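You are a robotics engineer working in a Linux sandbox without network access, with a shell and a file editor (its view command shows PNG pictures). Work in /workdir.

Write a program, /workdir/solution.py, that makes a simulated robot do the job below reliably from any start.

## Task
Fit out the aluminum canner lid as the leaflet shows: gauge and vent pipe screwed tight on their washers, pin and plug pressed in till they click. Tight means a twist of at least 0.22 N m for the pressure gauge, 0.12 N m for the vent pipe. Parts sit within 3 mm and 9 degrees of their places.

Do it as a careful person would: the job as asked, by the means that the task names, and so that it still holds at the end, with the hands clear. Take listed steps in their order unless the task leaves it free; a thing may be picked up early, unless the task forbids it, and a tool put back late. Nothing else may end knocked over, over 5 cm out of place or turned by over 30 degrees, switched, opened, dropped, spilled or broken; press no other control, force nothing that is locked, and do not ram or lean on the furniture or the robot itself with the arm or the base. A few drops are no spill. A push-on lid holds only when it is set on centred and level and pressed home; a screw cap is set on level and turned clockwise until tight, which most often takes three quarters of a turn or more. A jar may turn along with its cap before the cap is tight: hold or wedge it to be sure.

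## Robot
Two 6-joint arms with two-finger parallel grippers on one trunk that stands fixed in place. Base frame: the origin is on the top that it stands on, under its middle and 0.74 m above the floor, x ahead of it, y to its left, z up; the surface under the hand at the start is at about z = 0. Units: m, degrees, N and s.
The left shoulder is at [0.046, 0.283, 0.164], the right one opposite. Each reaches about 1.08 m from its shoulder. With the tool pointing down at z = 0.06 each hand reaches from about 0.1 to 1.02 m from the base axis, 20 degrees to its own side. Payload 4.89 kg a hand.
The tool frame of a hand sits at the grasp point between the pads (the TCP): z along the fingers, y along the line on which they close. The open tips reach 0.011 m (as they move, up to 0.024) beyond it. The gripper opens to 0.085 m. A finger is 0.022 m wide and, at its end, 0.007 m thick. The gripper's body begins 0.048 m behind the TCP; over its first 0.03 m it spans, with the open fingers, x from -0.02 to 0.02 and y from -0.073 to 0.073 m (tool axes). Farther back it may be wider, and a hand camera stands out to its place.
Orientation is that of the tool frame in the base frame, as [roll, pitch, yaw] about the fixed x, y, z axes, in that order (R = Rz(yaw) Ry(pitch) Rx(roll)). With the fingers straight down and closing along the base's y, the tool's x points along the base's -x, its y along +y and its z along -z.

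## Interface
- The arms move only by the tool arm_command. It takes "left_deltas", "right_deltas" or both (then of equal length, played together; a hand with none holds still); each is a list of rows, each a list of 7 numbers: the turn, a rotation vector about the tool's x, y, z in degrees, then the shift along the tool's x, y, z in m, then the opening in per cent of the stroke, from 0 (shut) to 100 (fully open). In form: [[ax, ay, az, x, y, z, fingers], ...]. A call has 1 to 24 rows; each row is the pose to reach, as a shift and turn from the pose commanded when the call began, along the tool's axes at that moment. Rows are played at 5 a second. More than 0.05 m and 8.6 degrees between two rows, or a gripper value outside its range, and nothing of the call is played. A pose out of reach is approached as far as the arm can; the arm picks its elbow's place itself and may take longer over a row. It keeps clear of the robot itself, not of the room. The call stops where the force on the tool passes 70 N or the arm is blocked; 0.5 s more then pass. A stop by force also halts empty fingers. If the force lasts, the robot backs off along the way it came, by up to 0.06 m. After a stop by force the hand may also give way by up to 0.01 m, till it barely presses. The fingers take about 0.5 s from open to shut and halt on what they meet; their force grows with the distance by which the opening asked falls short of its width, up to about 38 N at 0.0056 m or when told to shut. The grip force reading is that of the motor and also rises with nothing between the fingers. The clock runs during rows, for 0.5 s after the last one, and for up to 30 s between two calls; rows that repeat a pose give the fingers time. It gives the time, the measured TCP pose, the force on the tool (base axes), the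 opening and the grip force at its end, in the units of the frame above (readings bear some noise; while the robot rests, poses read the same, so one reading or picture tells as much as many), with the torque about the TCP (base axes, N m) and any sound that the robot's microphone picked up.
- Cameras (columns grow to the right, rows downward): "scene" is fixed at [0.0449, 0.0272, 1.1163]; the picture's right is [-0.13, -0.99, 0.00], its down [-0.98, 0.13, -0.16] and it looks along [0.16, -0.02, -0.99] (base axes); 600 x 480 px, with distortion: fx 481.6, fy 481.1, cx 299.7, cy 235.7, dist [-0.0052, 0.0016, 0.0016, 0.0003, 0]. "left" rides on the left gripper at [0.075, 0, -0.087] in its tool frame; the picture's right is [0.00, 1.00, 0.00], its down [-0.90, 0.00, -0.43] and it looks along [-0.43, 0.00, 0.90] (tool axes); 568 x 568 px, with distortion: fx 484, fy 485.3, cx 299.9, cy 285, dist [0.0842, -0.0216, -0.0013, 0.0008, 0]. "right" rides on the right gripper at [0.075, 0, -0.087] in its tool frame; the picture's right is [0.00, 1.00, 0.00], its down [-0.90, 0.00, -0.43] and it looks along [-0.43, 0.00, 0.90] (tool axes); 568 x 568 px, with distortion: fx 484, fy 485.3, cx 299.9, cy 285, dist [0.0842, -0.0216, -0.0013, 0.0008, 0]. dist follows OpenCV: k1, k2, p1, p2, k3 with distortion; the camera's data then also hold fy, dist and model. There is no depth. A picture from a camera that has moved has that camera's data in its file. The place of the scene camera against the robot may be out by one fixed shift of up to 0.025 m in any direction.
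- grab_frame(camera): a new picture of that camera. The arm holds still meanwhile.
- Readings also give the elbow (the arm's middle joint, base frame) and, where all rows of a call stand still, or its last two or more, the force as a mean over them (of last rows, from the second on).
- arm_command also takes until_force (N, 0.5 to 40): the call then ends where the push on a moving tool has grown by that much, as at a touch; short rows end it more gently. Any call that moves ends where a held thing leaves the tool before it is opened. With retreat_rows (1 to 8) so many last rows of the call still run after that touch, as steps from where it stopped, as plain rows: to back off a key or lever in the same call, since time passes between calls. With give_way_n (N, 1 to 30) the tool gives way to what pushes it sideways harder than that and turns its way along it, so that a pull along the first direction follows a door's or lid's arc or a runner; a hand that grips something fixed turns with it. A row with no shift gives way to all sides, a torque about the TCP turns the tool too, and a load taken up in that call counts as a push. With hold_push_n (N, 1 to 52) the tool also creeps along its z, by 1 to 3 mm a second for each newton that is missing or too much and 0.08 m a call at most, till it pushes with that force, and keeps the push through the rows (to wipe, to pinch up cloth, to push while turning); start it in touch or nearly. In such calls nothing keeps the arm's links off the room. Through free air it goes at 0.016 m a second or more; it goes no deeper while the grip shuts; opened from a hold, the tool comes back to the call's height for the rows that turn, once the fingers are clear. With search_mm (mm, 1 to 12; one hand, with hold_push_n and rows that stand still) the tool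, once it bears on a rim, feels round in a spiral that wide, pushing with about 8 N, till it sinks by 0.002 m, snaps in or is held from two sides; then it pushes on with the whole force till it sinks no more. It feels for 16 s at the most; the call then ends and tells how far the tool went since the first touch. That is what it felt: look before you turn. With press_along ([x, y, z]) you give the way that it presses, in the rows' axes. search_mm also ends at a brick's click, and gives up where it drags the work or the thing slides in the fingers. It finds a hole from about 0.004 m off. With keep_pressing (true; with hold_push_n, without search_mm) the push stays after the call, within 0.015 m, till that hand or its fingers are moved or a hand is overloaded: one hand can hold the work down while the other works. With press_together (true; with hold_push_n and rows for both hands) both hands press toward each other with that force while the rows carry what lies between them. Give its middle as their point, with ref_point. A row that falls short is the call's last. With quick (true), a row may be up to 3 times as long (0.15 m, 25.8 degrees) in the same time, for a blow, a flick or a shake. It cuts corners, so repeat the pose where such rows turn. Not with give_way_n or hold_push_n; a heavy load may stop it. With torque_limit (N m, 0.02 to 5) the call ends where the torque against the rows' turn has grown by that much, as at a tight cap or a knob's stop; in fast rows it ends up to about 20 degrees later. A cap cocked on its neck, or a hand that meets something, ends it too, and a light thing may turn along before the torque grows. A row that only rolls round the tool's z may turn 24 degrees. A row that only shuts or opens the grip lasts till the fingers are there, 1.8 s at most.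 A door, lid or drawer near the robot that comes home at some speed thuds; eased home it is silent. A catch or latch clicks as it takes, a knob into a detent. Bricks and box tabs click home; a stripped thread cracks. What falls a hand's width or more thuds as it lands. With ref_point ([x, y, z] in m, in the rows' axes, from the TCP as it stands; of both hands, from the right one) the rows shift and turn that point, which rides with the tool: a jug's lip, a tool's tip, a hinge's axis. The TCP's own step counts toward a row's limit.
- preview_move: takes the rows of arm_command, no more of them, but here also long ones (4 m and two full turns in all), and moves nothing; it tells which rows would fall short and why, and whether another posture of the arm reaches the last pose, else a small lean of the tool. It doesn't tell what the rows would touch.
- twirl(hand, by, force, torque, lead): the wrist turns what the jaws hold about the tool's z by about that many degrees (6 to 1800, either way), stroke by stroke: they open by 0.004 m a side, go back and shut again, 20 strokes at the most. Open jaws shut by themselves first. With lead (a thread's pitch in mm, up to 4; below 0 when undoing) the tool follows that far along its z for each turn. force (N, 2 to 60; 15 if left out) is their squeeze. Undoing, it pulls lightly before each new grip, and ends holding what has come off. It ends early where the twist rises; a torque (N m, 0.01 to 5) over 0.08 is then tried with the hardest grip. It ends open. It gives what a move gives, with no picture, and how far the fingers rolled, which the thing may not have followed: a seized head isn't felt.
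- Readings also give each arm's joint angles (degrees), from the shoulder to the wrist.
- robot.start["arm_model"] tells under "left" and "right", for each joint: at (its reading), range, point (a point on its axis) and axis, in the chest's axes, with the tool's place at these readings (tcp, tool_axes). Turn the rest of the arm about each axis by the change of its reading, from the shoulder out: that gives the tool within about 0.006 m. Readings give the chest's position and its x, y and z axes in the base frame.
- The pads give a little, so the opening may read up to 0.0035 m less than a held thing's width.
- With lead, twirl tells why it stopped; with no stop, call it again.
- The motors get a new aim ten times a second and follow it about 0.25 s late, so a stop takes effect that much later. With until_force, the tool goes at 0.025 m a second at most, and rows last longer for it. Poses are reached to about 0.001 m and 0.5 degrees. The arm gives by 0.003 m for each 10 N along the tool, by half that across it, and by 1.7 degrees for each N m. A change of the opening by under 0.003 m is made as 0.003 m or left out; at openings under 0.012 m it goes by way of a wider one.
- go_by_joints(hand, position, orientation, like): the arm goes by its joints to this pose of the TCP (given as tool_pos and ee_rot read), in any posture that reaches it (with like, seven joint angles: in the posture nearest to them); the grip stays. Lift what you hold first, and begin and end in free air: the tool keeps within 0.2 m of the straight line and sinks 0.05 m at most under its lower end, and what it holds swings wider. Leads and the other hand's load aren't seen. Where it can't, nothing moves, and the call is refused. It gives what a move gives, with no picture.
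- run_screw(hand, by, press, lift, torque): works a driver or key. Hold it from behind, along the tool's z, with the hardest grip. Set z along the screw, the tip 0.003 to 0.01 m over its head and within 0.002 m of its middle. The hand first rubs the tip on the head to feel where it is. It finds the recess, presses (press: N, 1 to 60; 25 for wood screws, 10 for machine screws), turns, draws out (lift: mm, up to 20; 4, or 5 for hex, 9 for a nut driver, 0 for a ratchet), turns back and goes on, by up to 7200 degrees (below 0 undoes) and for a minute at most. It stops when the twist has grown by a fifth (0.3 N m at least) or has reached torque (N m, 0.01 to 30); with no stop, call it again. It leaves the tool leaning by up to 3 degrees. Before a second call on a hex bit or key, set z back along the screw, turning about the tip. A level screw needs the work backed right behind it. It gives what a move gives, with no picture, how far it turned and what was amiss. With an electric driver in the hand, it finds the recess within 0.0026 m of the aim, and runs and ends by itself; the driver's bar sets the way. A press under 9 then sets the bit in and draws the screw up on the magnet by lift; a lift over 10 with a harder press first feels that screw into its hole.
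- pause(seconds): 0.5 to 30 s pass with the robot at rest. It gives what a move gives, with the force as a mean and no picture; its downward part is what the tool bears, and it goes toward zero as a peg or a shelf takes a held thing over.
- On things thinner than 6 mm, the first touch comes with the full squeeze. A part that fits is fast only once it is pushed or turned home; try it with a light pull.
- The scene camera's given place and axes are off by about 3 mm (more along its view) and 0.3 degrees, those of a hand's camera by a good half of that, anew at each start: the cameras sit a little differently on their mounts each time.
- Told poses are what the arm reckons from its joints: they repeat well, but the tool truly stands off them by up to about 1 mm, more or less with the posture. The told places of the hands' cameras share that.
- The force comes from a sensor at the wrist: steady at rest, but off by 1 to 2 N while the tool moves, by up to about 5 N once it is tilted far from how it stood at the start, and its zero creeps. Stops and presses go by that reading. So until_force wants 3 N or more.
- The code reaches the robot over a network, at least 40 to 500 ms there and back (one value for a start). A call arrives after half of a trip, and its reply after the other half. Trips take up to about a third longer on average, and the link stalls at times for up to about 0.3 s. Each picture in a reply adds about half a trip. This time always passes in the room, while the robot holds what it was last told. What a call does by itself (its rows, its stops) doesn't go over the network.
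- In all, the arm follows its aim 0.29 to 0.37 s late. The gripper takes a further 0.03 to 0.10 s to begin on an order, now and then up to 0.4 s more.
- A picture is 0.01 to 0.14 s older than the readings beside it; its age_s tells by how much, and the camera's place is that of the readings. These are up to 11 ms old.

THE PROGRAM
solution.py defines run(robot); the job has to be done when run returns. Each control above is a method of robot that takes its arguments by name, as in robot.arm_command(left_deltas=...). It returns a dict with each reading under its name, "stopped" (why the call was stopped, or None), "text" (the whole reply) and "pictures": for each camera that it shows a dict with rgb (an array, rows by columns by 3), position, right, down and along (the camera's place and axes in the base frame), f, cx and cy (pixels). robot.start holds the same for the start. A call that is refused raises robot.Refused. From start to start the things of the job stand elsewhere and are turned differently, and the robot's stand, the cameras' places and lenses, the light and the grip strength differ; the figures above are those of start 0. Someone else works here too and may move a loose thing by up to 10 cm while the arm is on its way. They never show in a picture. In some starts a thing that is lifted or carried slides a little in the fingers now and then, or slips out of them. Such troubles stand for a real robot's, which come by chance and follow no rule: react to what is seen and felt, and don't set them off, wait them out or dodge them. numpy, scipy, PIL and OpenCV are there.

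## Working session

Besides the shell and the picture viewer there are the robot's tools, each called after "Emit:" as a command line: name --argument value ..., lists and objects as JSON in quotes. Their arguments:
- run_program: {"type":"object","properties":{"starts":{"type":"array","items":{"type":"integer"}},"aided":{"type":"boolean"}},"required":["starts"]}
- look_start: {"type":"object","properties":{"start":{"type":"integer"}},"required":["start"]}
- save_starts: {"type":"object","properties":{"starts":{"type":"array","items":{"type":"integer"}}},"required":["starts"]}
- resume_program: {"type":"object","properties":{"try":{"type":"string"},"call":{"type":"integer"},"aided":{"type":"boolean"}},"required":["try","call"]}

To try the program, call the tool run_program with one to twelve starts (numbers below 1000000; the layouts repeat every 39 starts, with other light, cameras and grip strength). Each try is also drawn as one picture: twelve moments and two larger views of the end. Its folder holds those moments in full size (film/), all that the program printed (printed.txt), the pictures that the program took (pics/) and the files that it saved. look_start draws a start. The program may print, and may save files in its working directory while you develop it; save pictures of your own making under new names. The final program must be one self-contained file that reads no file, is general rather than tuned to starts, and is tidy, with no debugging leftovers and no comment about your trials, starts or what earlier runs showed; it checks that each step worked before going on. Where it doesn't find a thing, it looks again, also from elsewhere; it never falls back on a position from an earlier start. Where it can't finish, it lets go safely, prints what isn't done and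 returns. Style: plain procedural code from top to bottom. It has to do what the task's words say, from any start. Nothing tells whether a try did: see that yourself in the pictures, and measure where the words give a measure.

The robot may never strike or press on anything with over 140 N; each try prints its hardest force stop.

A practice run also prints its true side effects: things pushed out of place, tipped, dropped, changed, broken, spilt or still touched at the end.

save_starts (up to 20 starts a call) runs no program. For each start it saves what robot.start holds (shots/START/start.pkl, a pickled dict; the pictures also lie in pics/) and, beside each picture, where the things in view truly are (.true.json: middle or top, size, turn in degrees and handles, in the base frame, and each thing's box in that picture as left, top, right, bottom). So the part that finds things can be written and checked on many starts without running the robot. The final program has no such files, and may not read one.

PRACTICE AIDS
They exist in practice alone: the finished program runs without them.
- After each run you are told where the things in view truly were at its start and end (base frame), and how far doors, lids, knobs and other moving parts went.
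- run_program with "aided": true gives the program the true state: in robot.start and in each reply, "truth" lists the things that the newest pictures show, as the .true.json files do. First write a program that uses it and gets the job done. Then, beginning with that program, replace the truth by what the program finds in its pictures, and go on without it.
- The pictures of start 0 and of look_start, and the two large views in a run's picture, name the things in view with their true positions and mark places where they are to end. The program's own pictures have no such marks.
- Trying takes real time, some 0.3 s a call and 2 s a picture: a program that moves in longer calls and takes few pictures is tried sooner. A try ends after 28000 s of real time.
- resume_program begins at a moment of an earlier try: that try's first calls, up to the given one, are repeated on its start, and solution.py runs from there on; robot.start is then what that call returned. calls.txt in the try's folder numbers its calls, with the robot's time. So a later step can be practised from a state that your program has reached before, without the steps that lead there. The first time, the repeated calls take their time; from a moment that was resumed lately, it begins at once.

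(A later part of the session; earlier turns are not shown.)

View /workdir/v/sc0.png

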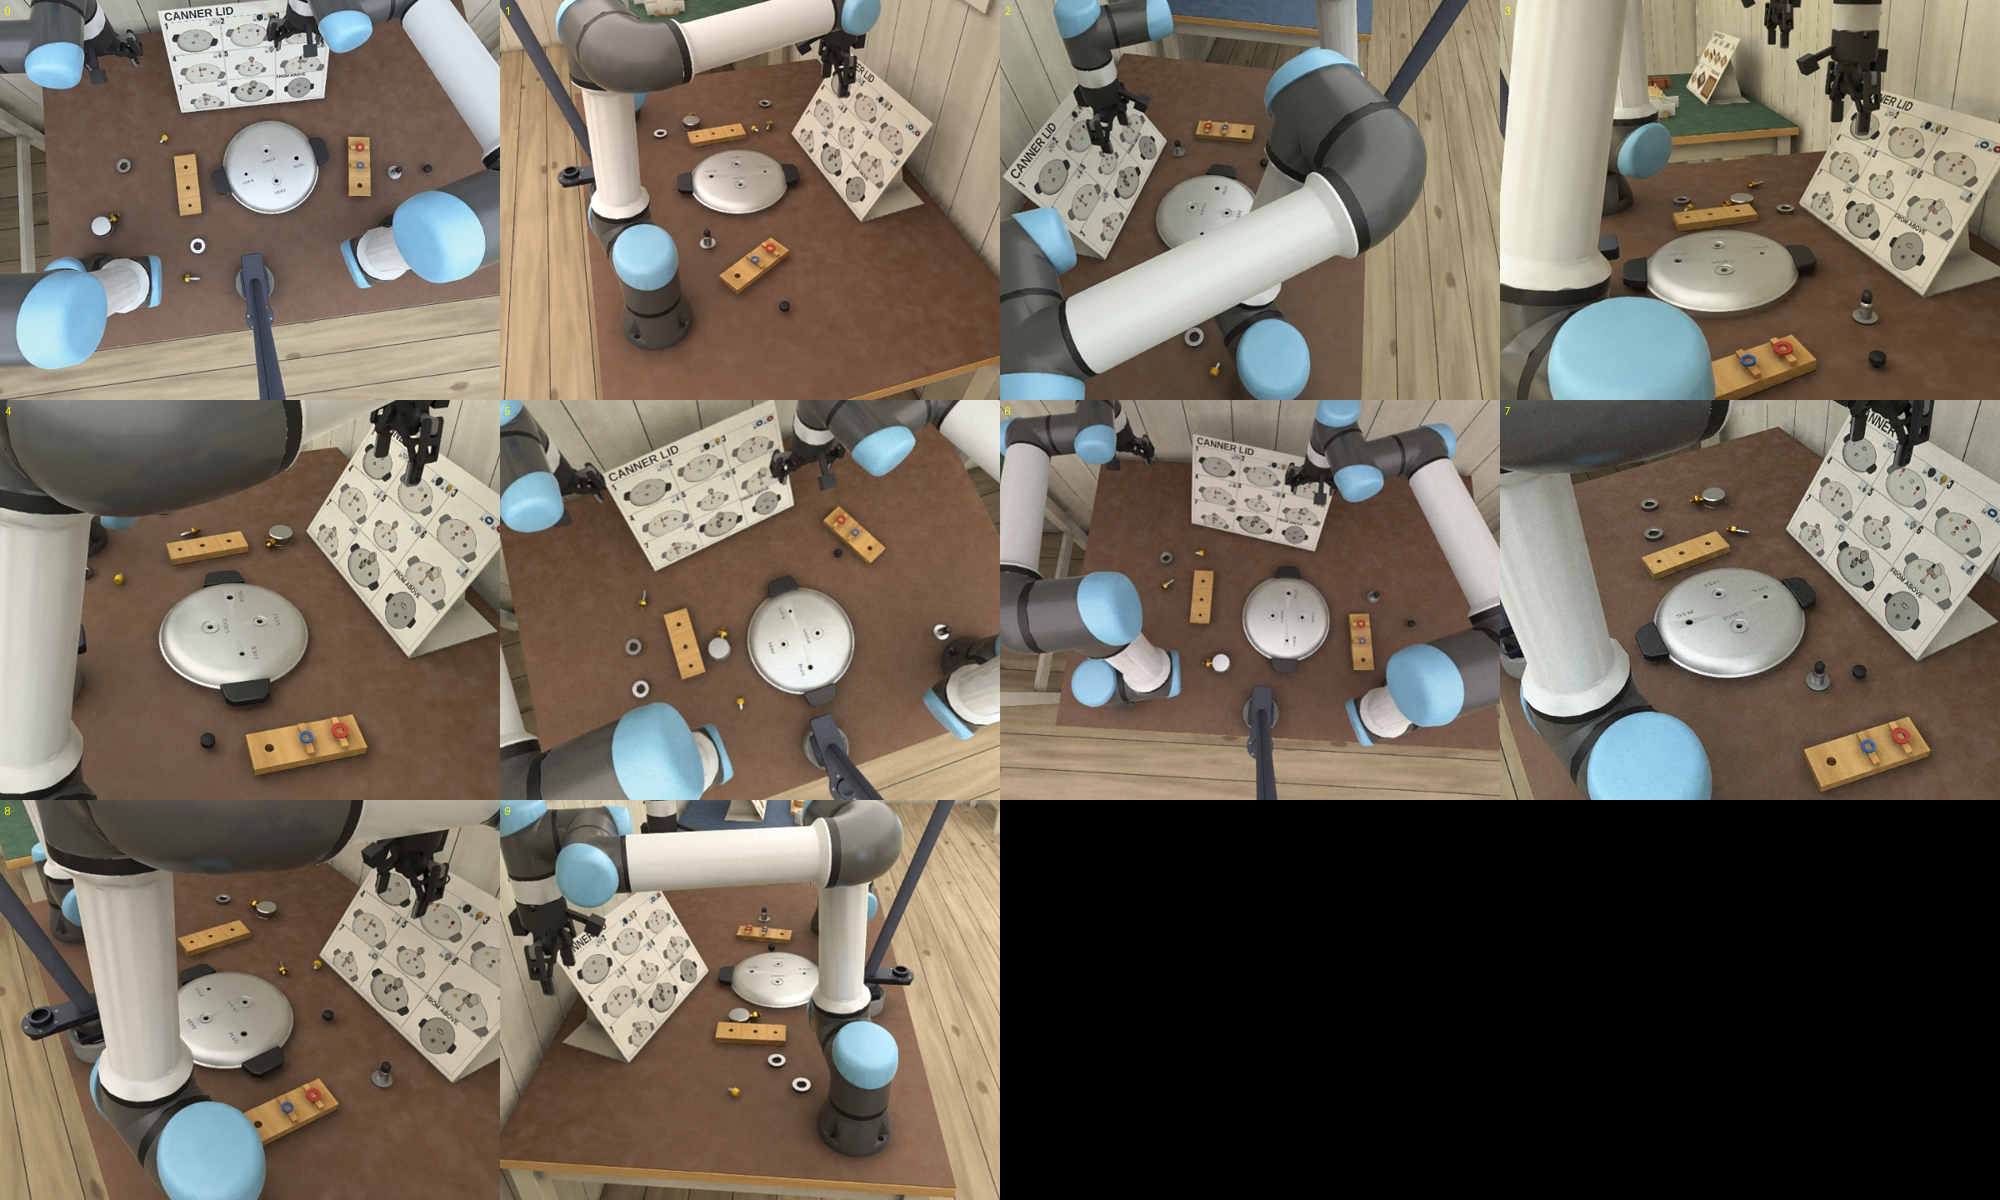

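View /workdir/v/sc1.png

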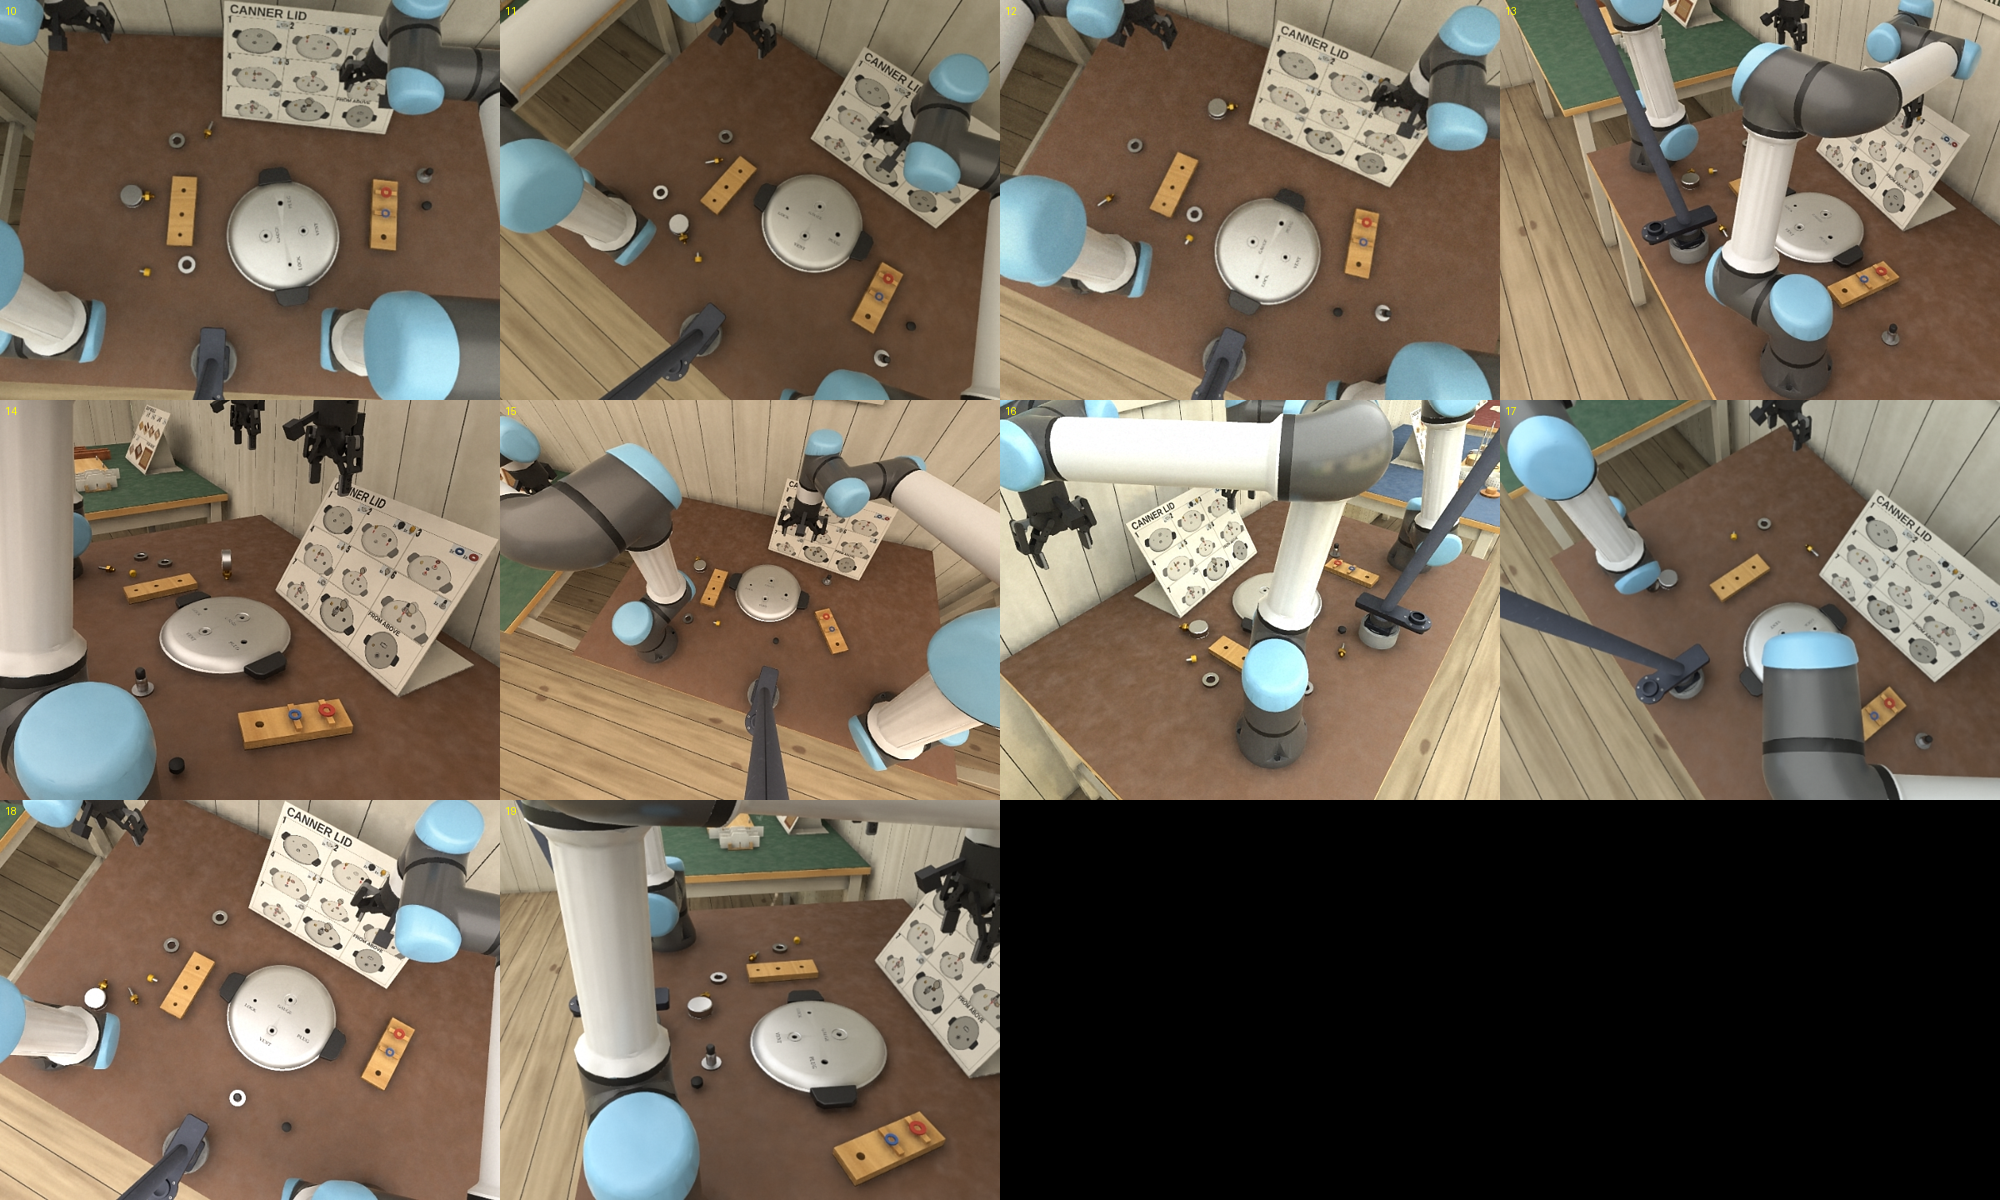

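```bash
cd /workdir; for n in "gauge" "vent" "lock pin" "safety" "regulator"; do grep "$n" tab.txt | awk '{$1="";$2="";print}' | sed 's/\[[^]]*\]//2' | tr '\n' ';'; echo; echo; done; grep -v -E "==|gauge|vent|lock pin|safety|regulator|washer|block|leaflet|lid|weight ring" tab.txt
```

```text
  [0.212, 0.384, 0.012]  -151.0 90;  [0.284, 0.3, 0.012]  -19.0 90;  [0.354, 0.306, 0.012]  108.0 90;  [0.497, 0.287, 0.012]  128.0 90;  [0.312, 0.164, 0.012]  -120.0 90;  [0.137, 0.139, 0.012]  2.0 90;  [0.473, 0.258, 0.012]  73.0 90;  [0.509, 0.259, 0.012]  22.0 90;  [0.311, 0.087, 0.012]  105.0 90;  [0.373, 0.213, 0.012]  -179.0 90;  [0.163, 0.218, 0.012]  149.0 90;  [0.595, 0.274, 0.012]  -148.0 90;  [0.118, 0.259, 0.012]  -27.0 90;  [0.462, 0.187, 0.041]  -111.0 0;  [0.434, 0.408, 0.012]  -53.0 90;  [0.412, 0.296, 0.012]  -62.0 90;  [0.112, 0.277, 0.017]  51.0 98;  [0.212, 0.386, 0.012]  -84.0 90;  [0.137, 0.088, 0.012]  -20.0 90;  [0.203, 0.248, 0.012]  -55.0 90;  [0.326, 0.189, 0.012]  -178.0 90;  [0.389, 0.167, 0.012]  12.0 90;  [0.215, 0.338, 0.012]  92.0 90;  [0.14, 0.226, 0.012]  170.0 90;  [0.392, 0.29, 0.012]  -176.0 90;  [0.43, 0.19, 0.012]  73.0 90;  [0.462, 0.187, 0.017]  18.0 98;  [0.443, 0.313, 0.012]  -140.0 90;  [0.151, 0.136, 0.012]  -165.0 90;  [0.465, 0.2, 0.041]  175.0 0;  [0.196, 0.295, 0.012]  -137.0 90;  [0.438, 0.344, 0.012]  -13.0 90;  [0.45, 0.173, 0.012]  17.0 90;  [0.503, 0.325, 0.012]  -16.0 90;  [0.1, 0.197, 0.012]  -69.0 90;  [0.212, 0.384, 0.012]  -151.0 90;

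  [0.033, 0.17, 0.009]  -10.0 90;  [0.51, 0.206, 0.009]  -30.0 90;  [0.435, 0.414, 0.009]  114.0 90;  [0.318, 0.371, 0.009]  -75.0 90;  [0.484, 0.321, 0.009]  64.0 90;  [0.376, 0.315, 0.009]  41.0 90;  [0.472, 0.116, 0.009]  44.0 90;  [0.429, 0.021, 0.009]  161.0 90;  [0.555, 0.05, 0.009]  74.0 90;  [0.369, 0.28, 0.009]  -128.0 90;  [0.23, 0.449, 0.009]  -119.0 90;  [0.105, 0.011, 0.009]  -4.0 90;  [0.19, 0.37, 0.009]  -134.0 90;  [0.049, 0.113, 0.009]  19.0 90;  [0.515, 0.094, 0.009]  5.0 90;  [0.25, 0.309, 0.009]  148.0 90;  [0.282, 0.283, 0.009]  147.0 90;  [0.367, 0.28, 0.009]  -38.0 90;  [0.171, 0.04, 0.009]  55.0 90;  [0.382, 0.155, 0.009]  85.0 90;  [0.25, 0.302, 0.009]  46.0 90;  [0.559, 0.165, 0.009]  167.0 90;  [0.473, 0.067, 0.009]  127.0 90;  [0.548, 0.1, 0.009]  -91.0 90;  [0.335, 0.247, 0.009]  173.0 90;  [0.22, 0.284, 0.009]  -67.0 90;  [0.097, 0.13, 0.009]  -150.0 90;  [0.436, 0.282, 0.009]  89.0 90;  [0.176, -0.165, 0.009]  -113.0 90;  [0.212, 0.09, 0.009]  -83.0 90;  [0.491, 0.199, 0.009]  -120.0 90;  [0.194, 0.356, 0.009]  -70.0 90;  [0.245, 0.289, 0.009]  -7.0 90;  [0.134, 0.238, 0.009]  159.0 90;  [0.178, 0.361, 0.009]  -118.0 90;  [0.033, 0.17, 0.009]  -10.0 90;

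  [0.433, 0.206, 0.009]  133.0 90;  [0.463, 0.196, 0.009]  -65.0 90;  [0.174, 0.394, 0.009]  -103.0 90;  [0.243, 0.311, 0.009]  -136.0 90;  [0.143, 0.251, 0.009]  69.0 90;  [0.154, 0.161, 0.009]  169.0 90;  [0.488, 0.222, 0.009]  92.0 90;  [0.503, -0.009, 0.009]  -140.0 90;  [0.314, 0.345, 0.009]  -29.0 90;  [0.19, 0.178, 0.009]  83.0 90;  [0.137, 0.134, 0.009]  43.0 90;  [0.221, 0.203, 0.009]  173.0 90;  [0.193, 0.261, 0.009]  -22.0 90;  [0.248, 0.317, 0.009]  86.0 90;  [0.195, 0.237, 0.009]  96.0 90;  [0.34, 0.379, 0.009]  52.0 90;  [0.362, 0.278, 0.009]  54.0 90;  [0.312, 0.287, 0.009]  -85.0 90;  [0.413, 0.355, 0.009]  77.0 90;  [0.209, 0.351, 0.009]  -177.0 90;  [0.176, 0.169, 0.009]  -178.0 90;  [0.267, 0.412, 0.009]  -150.0 90;  [0.324, 0.4, 0.009]  168.0 90;  [0.36, 0.265, 0.009]  -150.0 90;  [0.393, 0.373, 0.009]  10.0 90;  [0.381, 0.291, 0.009]  106.0 90;  [0.258, 0.14, 0.009]  -48.0 90;  [0.44, 0.224, 0.009]  -111.0 90;  [0.454, 0.146, 0.009]  109.0 90;  [0.485, 0.177, 0.009]  69.0 90;  [0.2, 0.033, 0.009]  113.0 90;  [0.332, 0.165, 0.009]  -34.0 90;  [0.354, 0.283, 0.009]  -112.0 90;  [0.344, 0.287, 0.009]  -13.0 90;  [0.162, 0.176, 0.009]  -5.0 90;  [0.32, 0.124, 0.009]  173.0 90;  [0.339, 0.424, 0.009]  -146.0 90;

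  [0.246, -0.526, 0.01]  140.0 0;  [0.328, -0.471, 0.01]  -159.0 0;  [0.174, -0.185, 0.01]  45.0 0;  [0.379, -0.264, 0.01]  103.0 0;  [0.224, -0.184, 0.01]  26.0 0;  [0.445, -0.207, 0.01]  105.0 180;  [0.289, -0.454, 0.01]  -123.0 0;  [0.443, -0.322, 0.01]  -165.0 0;  [0.432, -0.156, 0.01]  144.0 0;  [0.258, -0.264, 0.01]  -123.0 0;  [0.379, -0.495, 0.01]  34.0 0;  [0.345, -0.392, 0.01]  -143.0 0;  [0.206, -0.212, 0.01]  -156.0 0;  [0.16, -0.324, 0.01]  29.0 0;  [0.191, 0.002, 0.01]  162.0 0;  [0.083, 0.049, 0.01]  -31.0 0;  [0.151, -0.177, 0.01]  178.0 0;  [0.116, -0.148, 0.01]  78.0 0;  [0.202, -0.466, 0.01]  -24.0 0;  [0.16, -0.177, 0.01]  159.0 0;  [0.277, -0.379, 0.01]  -110.0 180;  [0.11, -0.271, 0.01]  -89.0 0;  [0.27, -0.447, 0.01]  30.0 0;  [0.18, -0.271, 0.01]  -85.0 0;  [0.322, -0.406, 0.01]  -31.0 0;  [0.294, -0.436, 0.01]  -112.0 0;  [0.301, -0.396, 0.01]  13.0 0;  [0.049, -0.139, 0.01]  73.0 0;  [0.166, -0.019, 0.01]  145.0 0;  [0.398, -0.275, 0.01]  142.0 0;  [0.542, -0.411, 0.01]  -113.0 180;  [0.352, -0.557, 0.01]  152.0 0;  [0.253, -0.297, 0.01]  -161.0 0;  [0.293, -0.444, 0.01]  -111.0 0;  [0.358, -0.369, 0.01]  -29.0 0;  [0.245, -0.416, 0.01]  -24.0 180;  [0.336, -0.375, 0.01]  175.0 0;  [0.246, -0.526, 0.01]  140.0 0;

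  [0.25, -0.435, 0.024]  -168.0 0;  [0.212, -0.232, 0.024]  7.0 0;  [0.427, -0.19, 0.024]  97.0 0;  [0.419, -0.162, 0.024]  -17.0 0;  [0.163, -0.383, 0.024]  15.0 0;  [0.37, -0.34, 0.024]  -17.0 0;  [0.38, -0.296, 0.024]  176.0 0;  [0.431, -0.328, 0.024]  179.0 0;  [0.292, -0.464, 0.024]  -85.0 0;  [0.458, -0.496, 0.024]  59.0 0;  [0.237, -0.379, 0.024]  109.0 0;  [0.248, -0.318, 0.024]  -144.0 0;  [0.281, -0.461, 0.024]  -33.0 0;  [0.159, -0.135, 0.024]  -99.0 0;  [0.512, -0.144, 0.024]  -74.0 0;  [0.288, -0.3, 0.024]  -82.0 0;  [0.38, -0.479, 0.024]  -42.0 0;  [0.155, -0.046, 0.024]  -124.0 0;  [0.145, -0.092, 0.024]  -62.0 0;  [0.301, -0.473, 0.024]  -119.0 0;  [0.384, -0.479, 0.024]  -62.0 0;  [0.184, -0.466, 0.024]  65.0 0;  [0.249, -0.366, 0.024]  -63.0 0;  [0.421, -0.573, 0.024]  -111.0 0;  [0.388, -0.459, 0.024]  40.0 0;  [0.32, -0.473, 0.024]  158.0 0;  [0.168, -0.354, 0.024]  -168.0 0;  [0.239, -0.354, 0.024]  143.0 0;  [0.47, -0.324, 0.024]  -77.0 0;  [0.375, -0.482, 0.024]  -56.0 0;  [0.189, -0.566, 0.024]  62.0 0;  [0.246, -0.384, 0.024]  23.0 0;  [0.445, -0.433, 0.024]  -88.0 0;  [0.211, -0.318, 0.024]  0.0 0;  [0.208, -0.458, 0.024]  -28.0 0;  [0.319, -0.308, 0.024]  -20.0 0;  [0.25, -0.435, 0.024]  -168.0 0;
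```

```bash
cd /workdir; cat > lib0.py <<'E'
import numpy as np, cv2, pickle
from scipy.spatial.transform import Rotation as Rot
def Rof(e): return Rot.from_euler('xyz',e,degrees=True).as_matrix()
DOWN=Rof([180,0,180])
def Rz(a): return Rot.from_euler('z',a,degrees=True).as_matrix()
def Ry(a): return Rot.from_euler('y',a,degrees=True).as_matrix()
def Rx(a): return Rot.from_euler('x',a,degrees=True).as_matrix()
CAM=np.array([0.075,0,-0.087])
class S: pass
st=S()
def init(robot):
    st.robot=robot; st.r=robot.start; st.g={'left':100,'right':100}
def pose(h): return np.array(st.r[h+'_tool_pos']),Rof(st.r[h+'_ee_rot'])
def move(h,p,R,g=None,step=0.045,rs=8,**kw):
    if g is not None: st.g[h]=g
    for it in range(6):
        p0,R0=pose(h)
        d=R0.T@(np.array(p)-p0); w=Rot.from_matrix(R0.T@R).as_rotvec(degrees=True)
        n=int(max(1,np.ceil(np.linalg.norm(d)/step),np.ceil(np.linalg.norm(w)/rs)))
        rows=[list(w*(i+1)/n)+list(d*(i+1)/n)+[st.g[h]] for i in range(min(n,24))]
        st.r=st.robot.arm_command(**{h+'_deltas':[[float(x) for x in r] for r in rows]},**kw)
        if st.r['stopped']: print('STOP',st.r['stopped']); break
        if n<=24: break
    return st.r
def camlook(h,target,dist,R):
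    al=R@np.array([-0.43,0,0.903])
    c=np.array(target)-dist*al
    return move(h,c-R@CAM,R)
def grab(h,name):
    r=st.robot.grab_frame(camera=h)
    p=r['pictures'][h]
    cv2.imwrite(name+'.png',p['rgb'][...,::-1])
    pickle.dump(dict(p,truth=r.get('truth')),open(name+'.pkl','wb'))
    return r
E
cat > e1.py <<'E'
def run(robot):
    init(robot)
    print(robot.start['truth'] if 'truth' in robot.start else None)
    T={t['name']:t for t in robot.start['truth']}
    c=np.array(T['leaflet']['centre']); yaw=T['leaflet']['yaw']+90
    h='right'
    p,R=pose(h)
    r=move(h,p+[-0.1,0,0.08],R)
    print(r['text']); print(r.keys())
    R=Rz(yaw)@Ry(-25)@DOWN
    camlook(h,c+Rz(yaw)@[0,0,0],0.45,R); r=grab(h,'all'); print(r['text'],r.keys())
    for i,(u) in enumerate([0.085,-0.0,-0.1]):
        for j,v in enumerate([0.13,0,-0.13]):
            camlook(h,c+Rz(yaw)@[u*0.59,v,u*0.81],0.2,R); grab(h,f'p{i}{j}')
    print(st.r['text'])
E
cat lib0.py e1.py > solution.py
```

```text
(no output)
```

Emit:
run_program --starts '[0]' --aided true

```text
start 0: the program ran to its end; ended at 21 s after 21 calls; force stops 0; side effects: none; picture: runs/004_start0/film.png
truly, at the start (base frame, m): aluminum lid middle [0.312, -0.088, 0.016], turned -80.0 degrees; red washer middle [0.33, -0.343, 0.028], turned -99.0 degrees; blue washer middle [0.278, -0.335, 0.028], turned -99.0 degrees; weight regulator middle [0.25, -0.435, 0.024], turned -168.0 degrees; weight ring middle [0.117, 0.142, 0.005], turned -11.0 degrees; weight ring middle [0.369, 0.325, 0.005], turned -53.0 degrees; pressure gauge middle [0.212, 0.384, 0.012], turned -151.0 degrees; vent pipe middle [0.033, 0.17, 0.009], turned -10.0 degrees; lock pin middle [0.433, 0.206, 0.009], turned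 133.0 degrees; safety plug middle [0.246, -0.526, 0.01], turned 140.0 degrees; leaflet middle [0.598, -0.065, 0.133], turned -91.0 degrees; fitting block middle [0.29, 0.15, 0.009], turned -90.0 degrees; washer block middle [0.278, -0.335, 0.013], turned -99.0 degrees
truly, at the end (base frame, m): aluminum lid middle [0.312, -0.088, 0.016], turned -80.0 degrees; blue washer middle [0.278, -0.335, 0.028], turned -99.0 degrees; weight regulator middle [0.25, -0.435, 0.024], turned -168.0 degrees; weight ring middle [0.117, 0.142, 0.005], turned -11.0 degrees; weight ring middle [0.369, 0.325, 0.005], turned -53.0 degrees; pressure gauge middle [0.212, 0.384, 0.012], turned -151.0 degrees; vent pipe middle [0.033, 0.17, 0.009], turned -10.0 degrees; lock pin middle [0.433, 0.206, 0.009], turned 133.0 degrees; safety plug middle [0.246, -0.526, 0.01], turned 140.0 degrees; leaflet middle [0.598, -0.065, 0.133], turned -91.0 degrees; washer block middle [0.278, -0.335, 0.013], turned -99.0 degrees; fitting block middle [0.29, 0.15, 0.009], turned -90.0 degrees
0, 'foot_top_z': [0.0, 0.02]}, {'name': 'leaflet', 'centre': [0.598, -0.065, 0.133], 'size': [0.42, 0.193, 0.265], 'yaw': -91.0, 'tilt': 0, 'foot_top_z': [0.0, 0.265]}, {'name': 'fitting block', 'centre': [0.29, 0.15, 0.009], 'size': [0.06, 0.17, 0.018], 'yaw': -90.0, 'tilt': 0, 'foot_top_z': [0.0, 0.018]}, {'name': 'washer block', 'centre': [0.278, -0.335, 0.013], 'size': [0.06, 0.17, 0.026], 'yaw': -99.0, 'tilt': 0, 'foot_top_z': [0.0, 0.026]}]
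time: 1.4
left_tool_pos: [0.5067, 0.2395, 0.3227]
left_ee_rot: [180.0, 0.0, 179.9]
left_ft_force: [-0.2, 0.1, 0.1]
left_ft_torque: [-0.01, -0.03, 0.0]
left_grip_width: 0.0852
left_gripper_force: 0.1
left_joint angles: [5.9, -3.8, 0.0, 97.2, 93.4, 90.0, 5.8]
left_elbow: [0.031, 0.4159, 0.588]
right_tool_pos: [0.4344, -0.1699, 0.3503]
right_ee_rot: [179.9, 0.2, -179.9]
right_ft_force: [-0.5, 1.0, -1.3]
right_ft_torque: [-0.14, -0.07, -0.03]
right_grip_width: 0.0852
right_gripper_force: 0.0
right_joint angles: [16.4, -8.5, 0.0, 97.4, 89.1, 90.0, 16.4]
right_elbow: [-0.0021, -0.431, 0.5842]
right joints allow a turn about the tool's z of: [150.0, -190.0]
chest position: [0.0001, -0.0002, 0.164]
chest axes: [[1.0, -0.0001, 0.0], [0.0001, 1.0, 0.0], [0.0, 0.0, 1.0]]
dict_keys(['stopped', 'text', 'time', 'left_tool_pos', 'left_ee_rot', 'left_ft_force', 'left_ft_torque', 'left_grip_width', 'left_gripper_force', 'left_joint angles', 'left_elbow', 'right_tool_pos', 'right_ee_rot', 'right_ft_force', 'right_ft_torque', 'right_grip_width', 'right_gripper_force', 'right_joint angles', 'right_elbow', "right joints allow a turn about the tool's z of", 'chest position', 'chest axes', 'truth', 'pictures'])
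taken dict_keys(['stopped', 'text', 'taken', 'truth', 'pictures'])
time: 20.5
left_tool_pos: [0.5068, 0.2392, 0.3227]
left_ee_rot: [180.0, 0.0, 179.9]
left_ft_force: [-0.2, -0.2, -0.1]
left_ft_torque: [0.02, -0.02, -0.01]
left_grip_width: 0.0852
left_gripper_force: 0.0
left_joint angles: [5.9, -3.8, 0.0, 97.2, 93.4, 90.0, 5.8]
left_elbow: [0.031, 0.4159, 0.588]
right_tool_pos: [0.4875, -0.1934, 0.1319]
right_ee_rot: [179.6, 24.7, 178.9]
right_ft_force: [-1.3, 0.7, 0.2]
right_ft_torque: [-0.11, -0.13, -0.06]
right_grip_width: 0.0852
right_gripper_force: 0.0
right_joint angles: [15.1, 0.8, 0.0, 134.3, 159.0, 96.2, 14.7]
right_elbow: [0.0638, -0.4119, 0.589]
right joints allow a turn about the tool's z of: [160.0, -190.0]
chest position: [0.0001, -0.0002, 0.164]
chest axes: [[1.0, -0.0001, 0.0], [0.0001, 1.0, 0.0], [0.0, 0.0, 1.0]]
```

```bash
cd /workdir; ls runs/004_start0 runs/004_start0/*/ | head -70; cat runs/004_start0/calls.txt | cut -c1-200| head; cat > mont.py <<'E'
import sys,cv2,numpy as np
# mont.py out cols scale rot files...
out,cols,sc,rot=sys.argv[1],int(sys.argv[2]),float(sys.argv[3]),int(sys.argv[4])
ims=[]
for f in sys.argv[5:]:
    a=cv2.imread(f)
    if rot: a=a[::-1,::-1].copy()
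    a=cv2.resize(a,None,fx=sc,fy=sc,interpolation=cv2.INTER_CUBIC if sc>1 else cv2.INTER_AREA)
    cv2.putText(a,f.split('/')[-1][:-4],(3,14),0,0.5,(0,255,255),1)
    ims.append(a)
H=max(a.shape[0] for a in ims);W=max(a.shape[1] for a in ims)
rows=(len(ims)+cols-1)//cols
M=np.zeros((rows*H,cols*W,3),np.uint8)
for i,a in enumerate(ims): M[i//cols*H:i//cols*H+a.shape[0],i%cols*W:i%cols*W+a.shape[1]]=a
cv2.imwrite(out,M)
E
python3 mont.py v/a.png 3 1 1 runs/004_start0/p[012][012].png; python3 mont.py v/b.png 1 2 1 runs/004_start0/all.png
```

```text
runs/004_start0:
all.pkl
all.png
calls.txt
film
film.png
p00.pkl
p00.png
p01.pkl
p01.png
p02.pkl
p02.png
p10.pkl
p10.png
p11.pkl
p11.png
p12.pkl
p12.png
p20.pkl
p20.png
p21.pkl
p21.png
p22.pkl
p22.png
pics
printed.txt
solution.py

runs/004_start0/film/:
00_0s.png
01_0s.png
02_5s.png
03_5s.png
04_5s.png
05_11s.png
06_11s.png
07_17s.png
08_17s.png
09_17s.png
10_21s.png
11_21s.png

runs/004_start0/pics/:
000_left.json
000_left.png
000_right.json
000_right.png
000_scene.json
000_scene.png
003_right.json
003_right.png
006_right.json
006_right.png
008_right.json
008_right.png
010_right.json
010_right.png
013_right.json
013_right.png
015_right.json
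015_right.png
017_right.json
017_right.png
020_right.json
020_right.png
022_right.json
022_right.png
024_right.json
024_right.png
1 1.4 s arm_command
2 3.0 s arm_command
3 3.1 s grab_frame
4 5.4 s arm_command
5 5.5 s grab_frame
6 7.0 s arm_command
7 7.2 s grab_frame
8 8.7 s arm_command
9 8.8 s grab_frame
10 11.2 s arm_command
```

View /workdir/v/a.png

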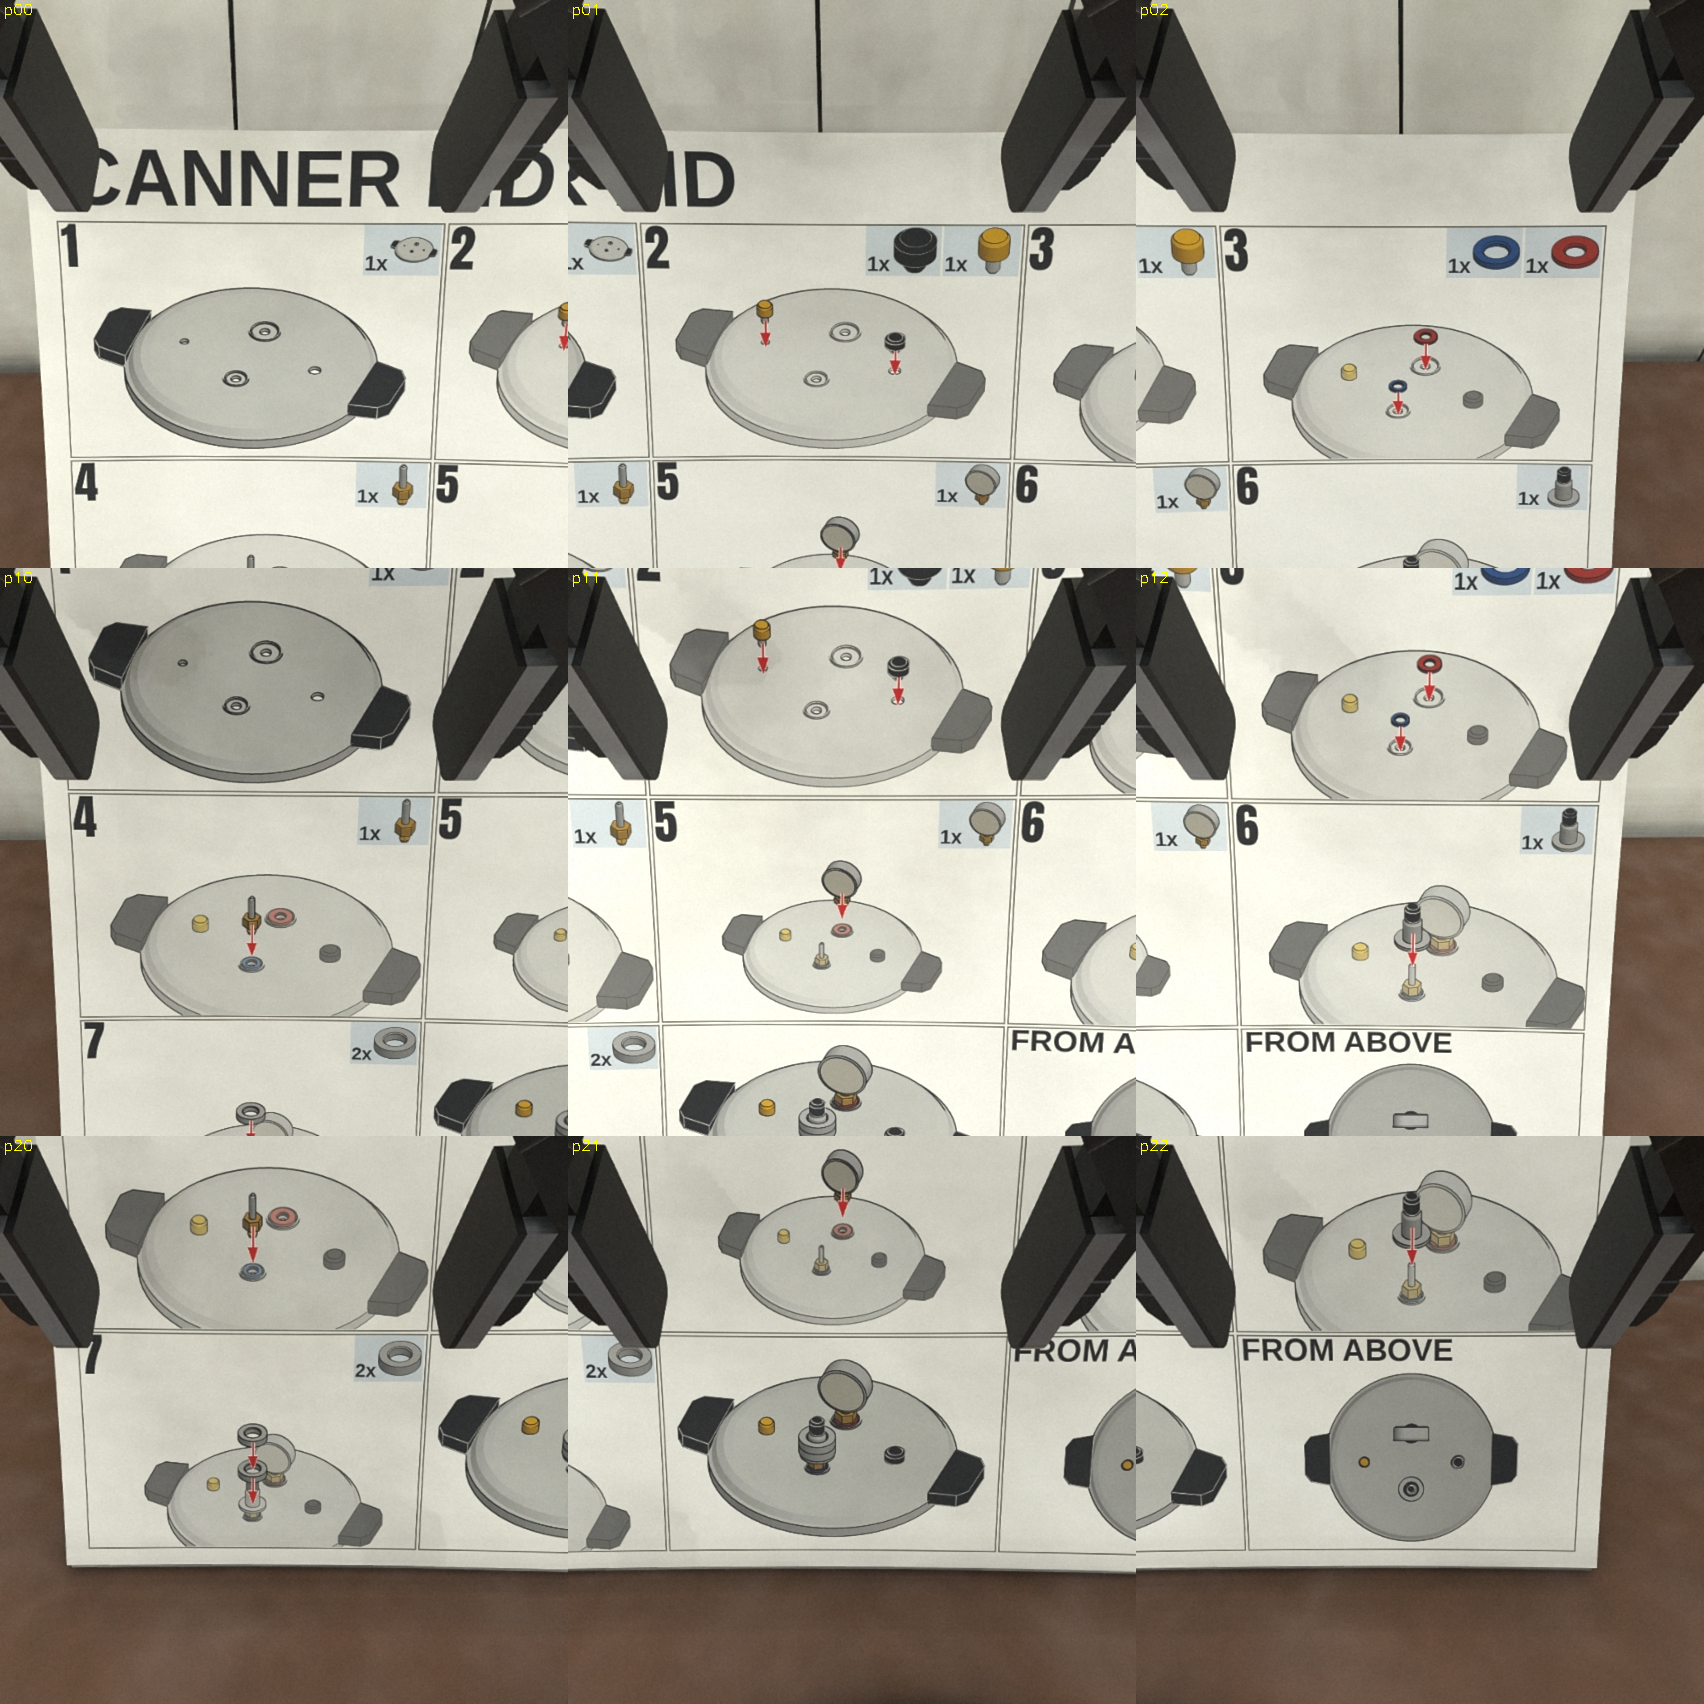

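```bash
cd /workdir; grep -A14 "== 4 " tab.txt | cut -c1-100; cat > e2.py <<'E'
def run(robot):
    init(robot)
    L={'gauge':[0.497,0.287,0.012],'vent':[0.318,0.371,0.009],'fb':[0.34,0.25,0.018]}
    T={}
    for t in robot.start['truth']: T[t['name']]=t
    h='right'
    p,R=pose(h); move(h,[0.40,-0.35,0.33],DOWN)
    h='left'
    move(h,[0.42,0.35,0.2],DOWN)
    def views(h,name,c,dist=0.15,specs=((0,25),(0,0),(90,0),(-90,0),(0,-30),(60,-30))):
        for k,(yaw,tilt) in enumerate(specs):
            R=Rz(yaw)@Ry(tilt)@DOWN
            al=R@np.array([-0.43,0,0.903]); p=np.array(c)-dist*al-R@CAM
            move(h,p+[0,0,0.05],R); move(h,p,R); grab(h,f'{name}{k}'); move(h,p+[0,0,0.05],R)
        move(h,np.array(c)+[0,0,0.15],DOWN)
    for n in ['pressure gauge','vent pipe','weight ring']:
        views(h,n.split()[1] if n!='vent pipe' else 'vent',T[n]['centre'],0.17)
    views(h,'fb',[0.34,0.25,0.018],0.22)
    views(h,'lid',[0.324,0.029,0.03],0.22)
    move(h,[0.42,0.45,0.3],DOWN)
    h='right'
    for n in ['red washer','blue washer']:
        views(h,n.split()[0],T[n]['centre'],0.16)
    views(h,'plug',T['safety plug']['centre'],0.17,((0,25),(0,0),(90,0),(-30,-30)))
E
cat lib0.py e2.py > solution.py
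```

```text
== 4 cam [ 0.1535 -0.6623  0.6984] 646.3 (480, 600, 3) L [0.4432, 0.5774, 0.2619] R [0.5608, -0.0238
    aluminum lid [0.324, 0.029, 0.016] [0.334, 0.27, 0.032] 83.0 0
    blue washer [0.363, -0.23, 0.028] [0.02, 0.019, 0.003] -94.0 0
    fitting block [0.34, 0.3, 0.009] [0.06, 0.17, 0.018] -90.0 0
    leaflet [0.685, 0.102, 0.133] [0.42, 0.193, 0.265] -86.0 0
    lock pin [0.143, 0.251, 0.009] [0.017, 0.017, 0.025] 69.0 90
    pressure gauge [0.497, 0.287, 0.012] [0.055, 0.023, 0.081] 128.0 90
    red washer [0.415, -0.234, 0.028] [0.026, 0.025, 0.003] -94.0 0
    safety plug [0.224, -0.184, 0.01] [0.022, 0.022, 0.02] 26.0 0
    vent pipe [0.318, 0.371, 0.009] [0.02, 0.017, 0.049] -75.0 90
    washer block [0.363, -0.23, 0.013] [0.06, 0.17, 0.026] -94.0 0
    weight ring [0.074, 0.293, 0.005] [0.04, 0.04, 0.01] 156.0 0
== 5 cam [0.139  0.1328 1.062 ] 504.5 (480, 600, 3) L [0.6119, 0.3433, 0.3284] R [0.5499, -0.1104, 0
    aluminum lid [0.257, -0.032, 0.016] [0.334, 0.27, 0.032] 180.0 0
    blue washer [0.479, -0.265, 0.028] [0.02, 0.019, 0.003] -64.0 0
```

Emit:
run_program --starts '[4]' --aided true

```text
start 4: the program ran to its end; ended at 266 s after 195 calls; force stops 0; side effects: none; picture: runs/005_start4/film.png
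truly, at the start (base frame, m): aluminum lid middle [0.324, 0.029, 0.016], turned 83.0 degrees; red washer middle [0.415, -0.234, 0.028], turned -94.0 degrees; blue washer middle [0.363, -0.23, 0.028], turned -94.0 degrees; weight ring middle [0.074, 0.293, 0.005], turned 156.0 degrees; pressure gauge middle [0.497, 0.287, 0.012], turned 128.0 degrees; vent pipe middle [0.318, 0.371, 0.009], turned -75.0 degrees; lock pin middle [0.143, 0.251, 0.009], turned 69.0 degrees; safety plug middle [0.224, -0.184, 0.01], turned 26.0 degrees; leaflet middle [0.685, 0.102, 0.133], turned -86.0 degrees; fitting block middle [0.34, 0.3, 0.009], turned -90.0 degrees; washer block middle [0.363, -0.23, 0.013], turned -94.0 degrees
truly, at the end (base frame, m): aluminum lid middle [0.324, 0.029, 0.016], turned 83.0 degrees; red washer middle [0.415, -0.234, 0.028], turned -94.0 degrees; blue washer middle [0.363, -0.23, 0.028], turned -94.0 degrees; pressure gauge middle [0.497, 0.287, 0.012], turned 128.0 degrees; vent pipe middle [0.385, 0.397, 0.009], turned -75.0 degrees; safety plug middle [0.224, -0.184, 0.01], turned 26.0 degrees; washer block middle [0.363, -0.23, 0.013], turned -94.0 degrees; fitting block middle [0.34, 0.3, 0.009], turned -90.0 degrees
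```

```bash
cd /workdir; R=runs/005_start4; cat $R/printed.txt | head; cat > crop.py <<'E'
import sys,cv2,numpy as np
# crop.py out cols half scale files
out,cols,hf,sc=sys.argv[1],int(sys.argv[2]),int(sys.argv[3]),float(sys.argv[4])
ims=[]
for f in sys.argv[5:]:
    a=cv2.imread(f)[285-hf:285+hf,300-hf:300+hf][::-1,::-1].copy()
    a=cv2.resize(a,None,fx=sc,fy=sc,interpolation=cv2.INTER_CUBIC)
    cv2.putText(a,f.split('/')[-1][:-4],(3,14),0,0.5,(0,255,255),1); ims.append(a)
H,W=ims[0].shape[:2]
M=np.zeros(((len(ims)+cols-1)//cols*H,cols*W,3),np.uint8)
for i,a in enumerate(ims): M[i//cols*H:i//cols*H+H,i%cols*W:i%cols*W+W]=a
cv2.imwrite(out,M)
E
python3 crop.py v/a.png 3 150 1.6 $R/gauge?.png; python3 crop.py v/b.png 6 70 2.2 $R/red?.png $R/blue?.png $R/plug?.png; python3 mont.py v/c.png 3 0.9 1 $R/lid[0135].png $R/fb[04].png
```

```text
(no output)
```

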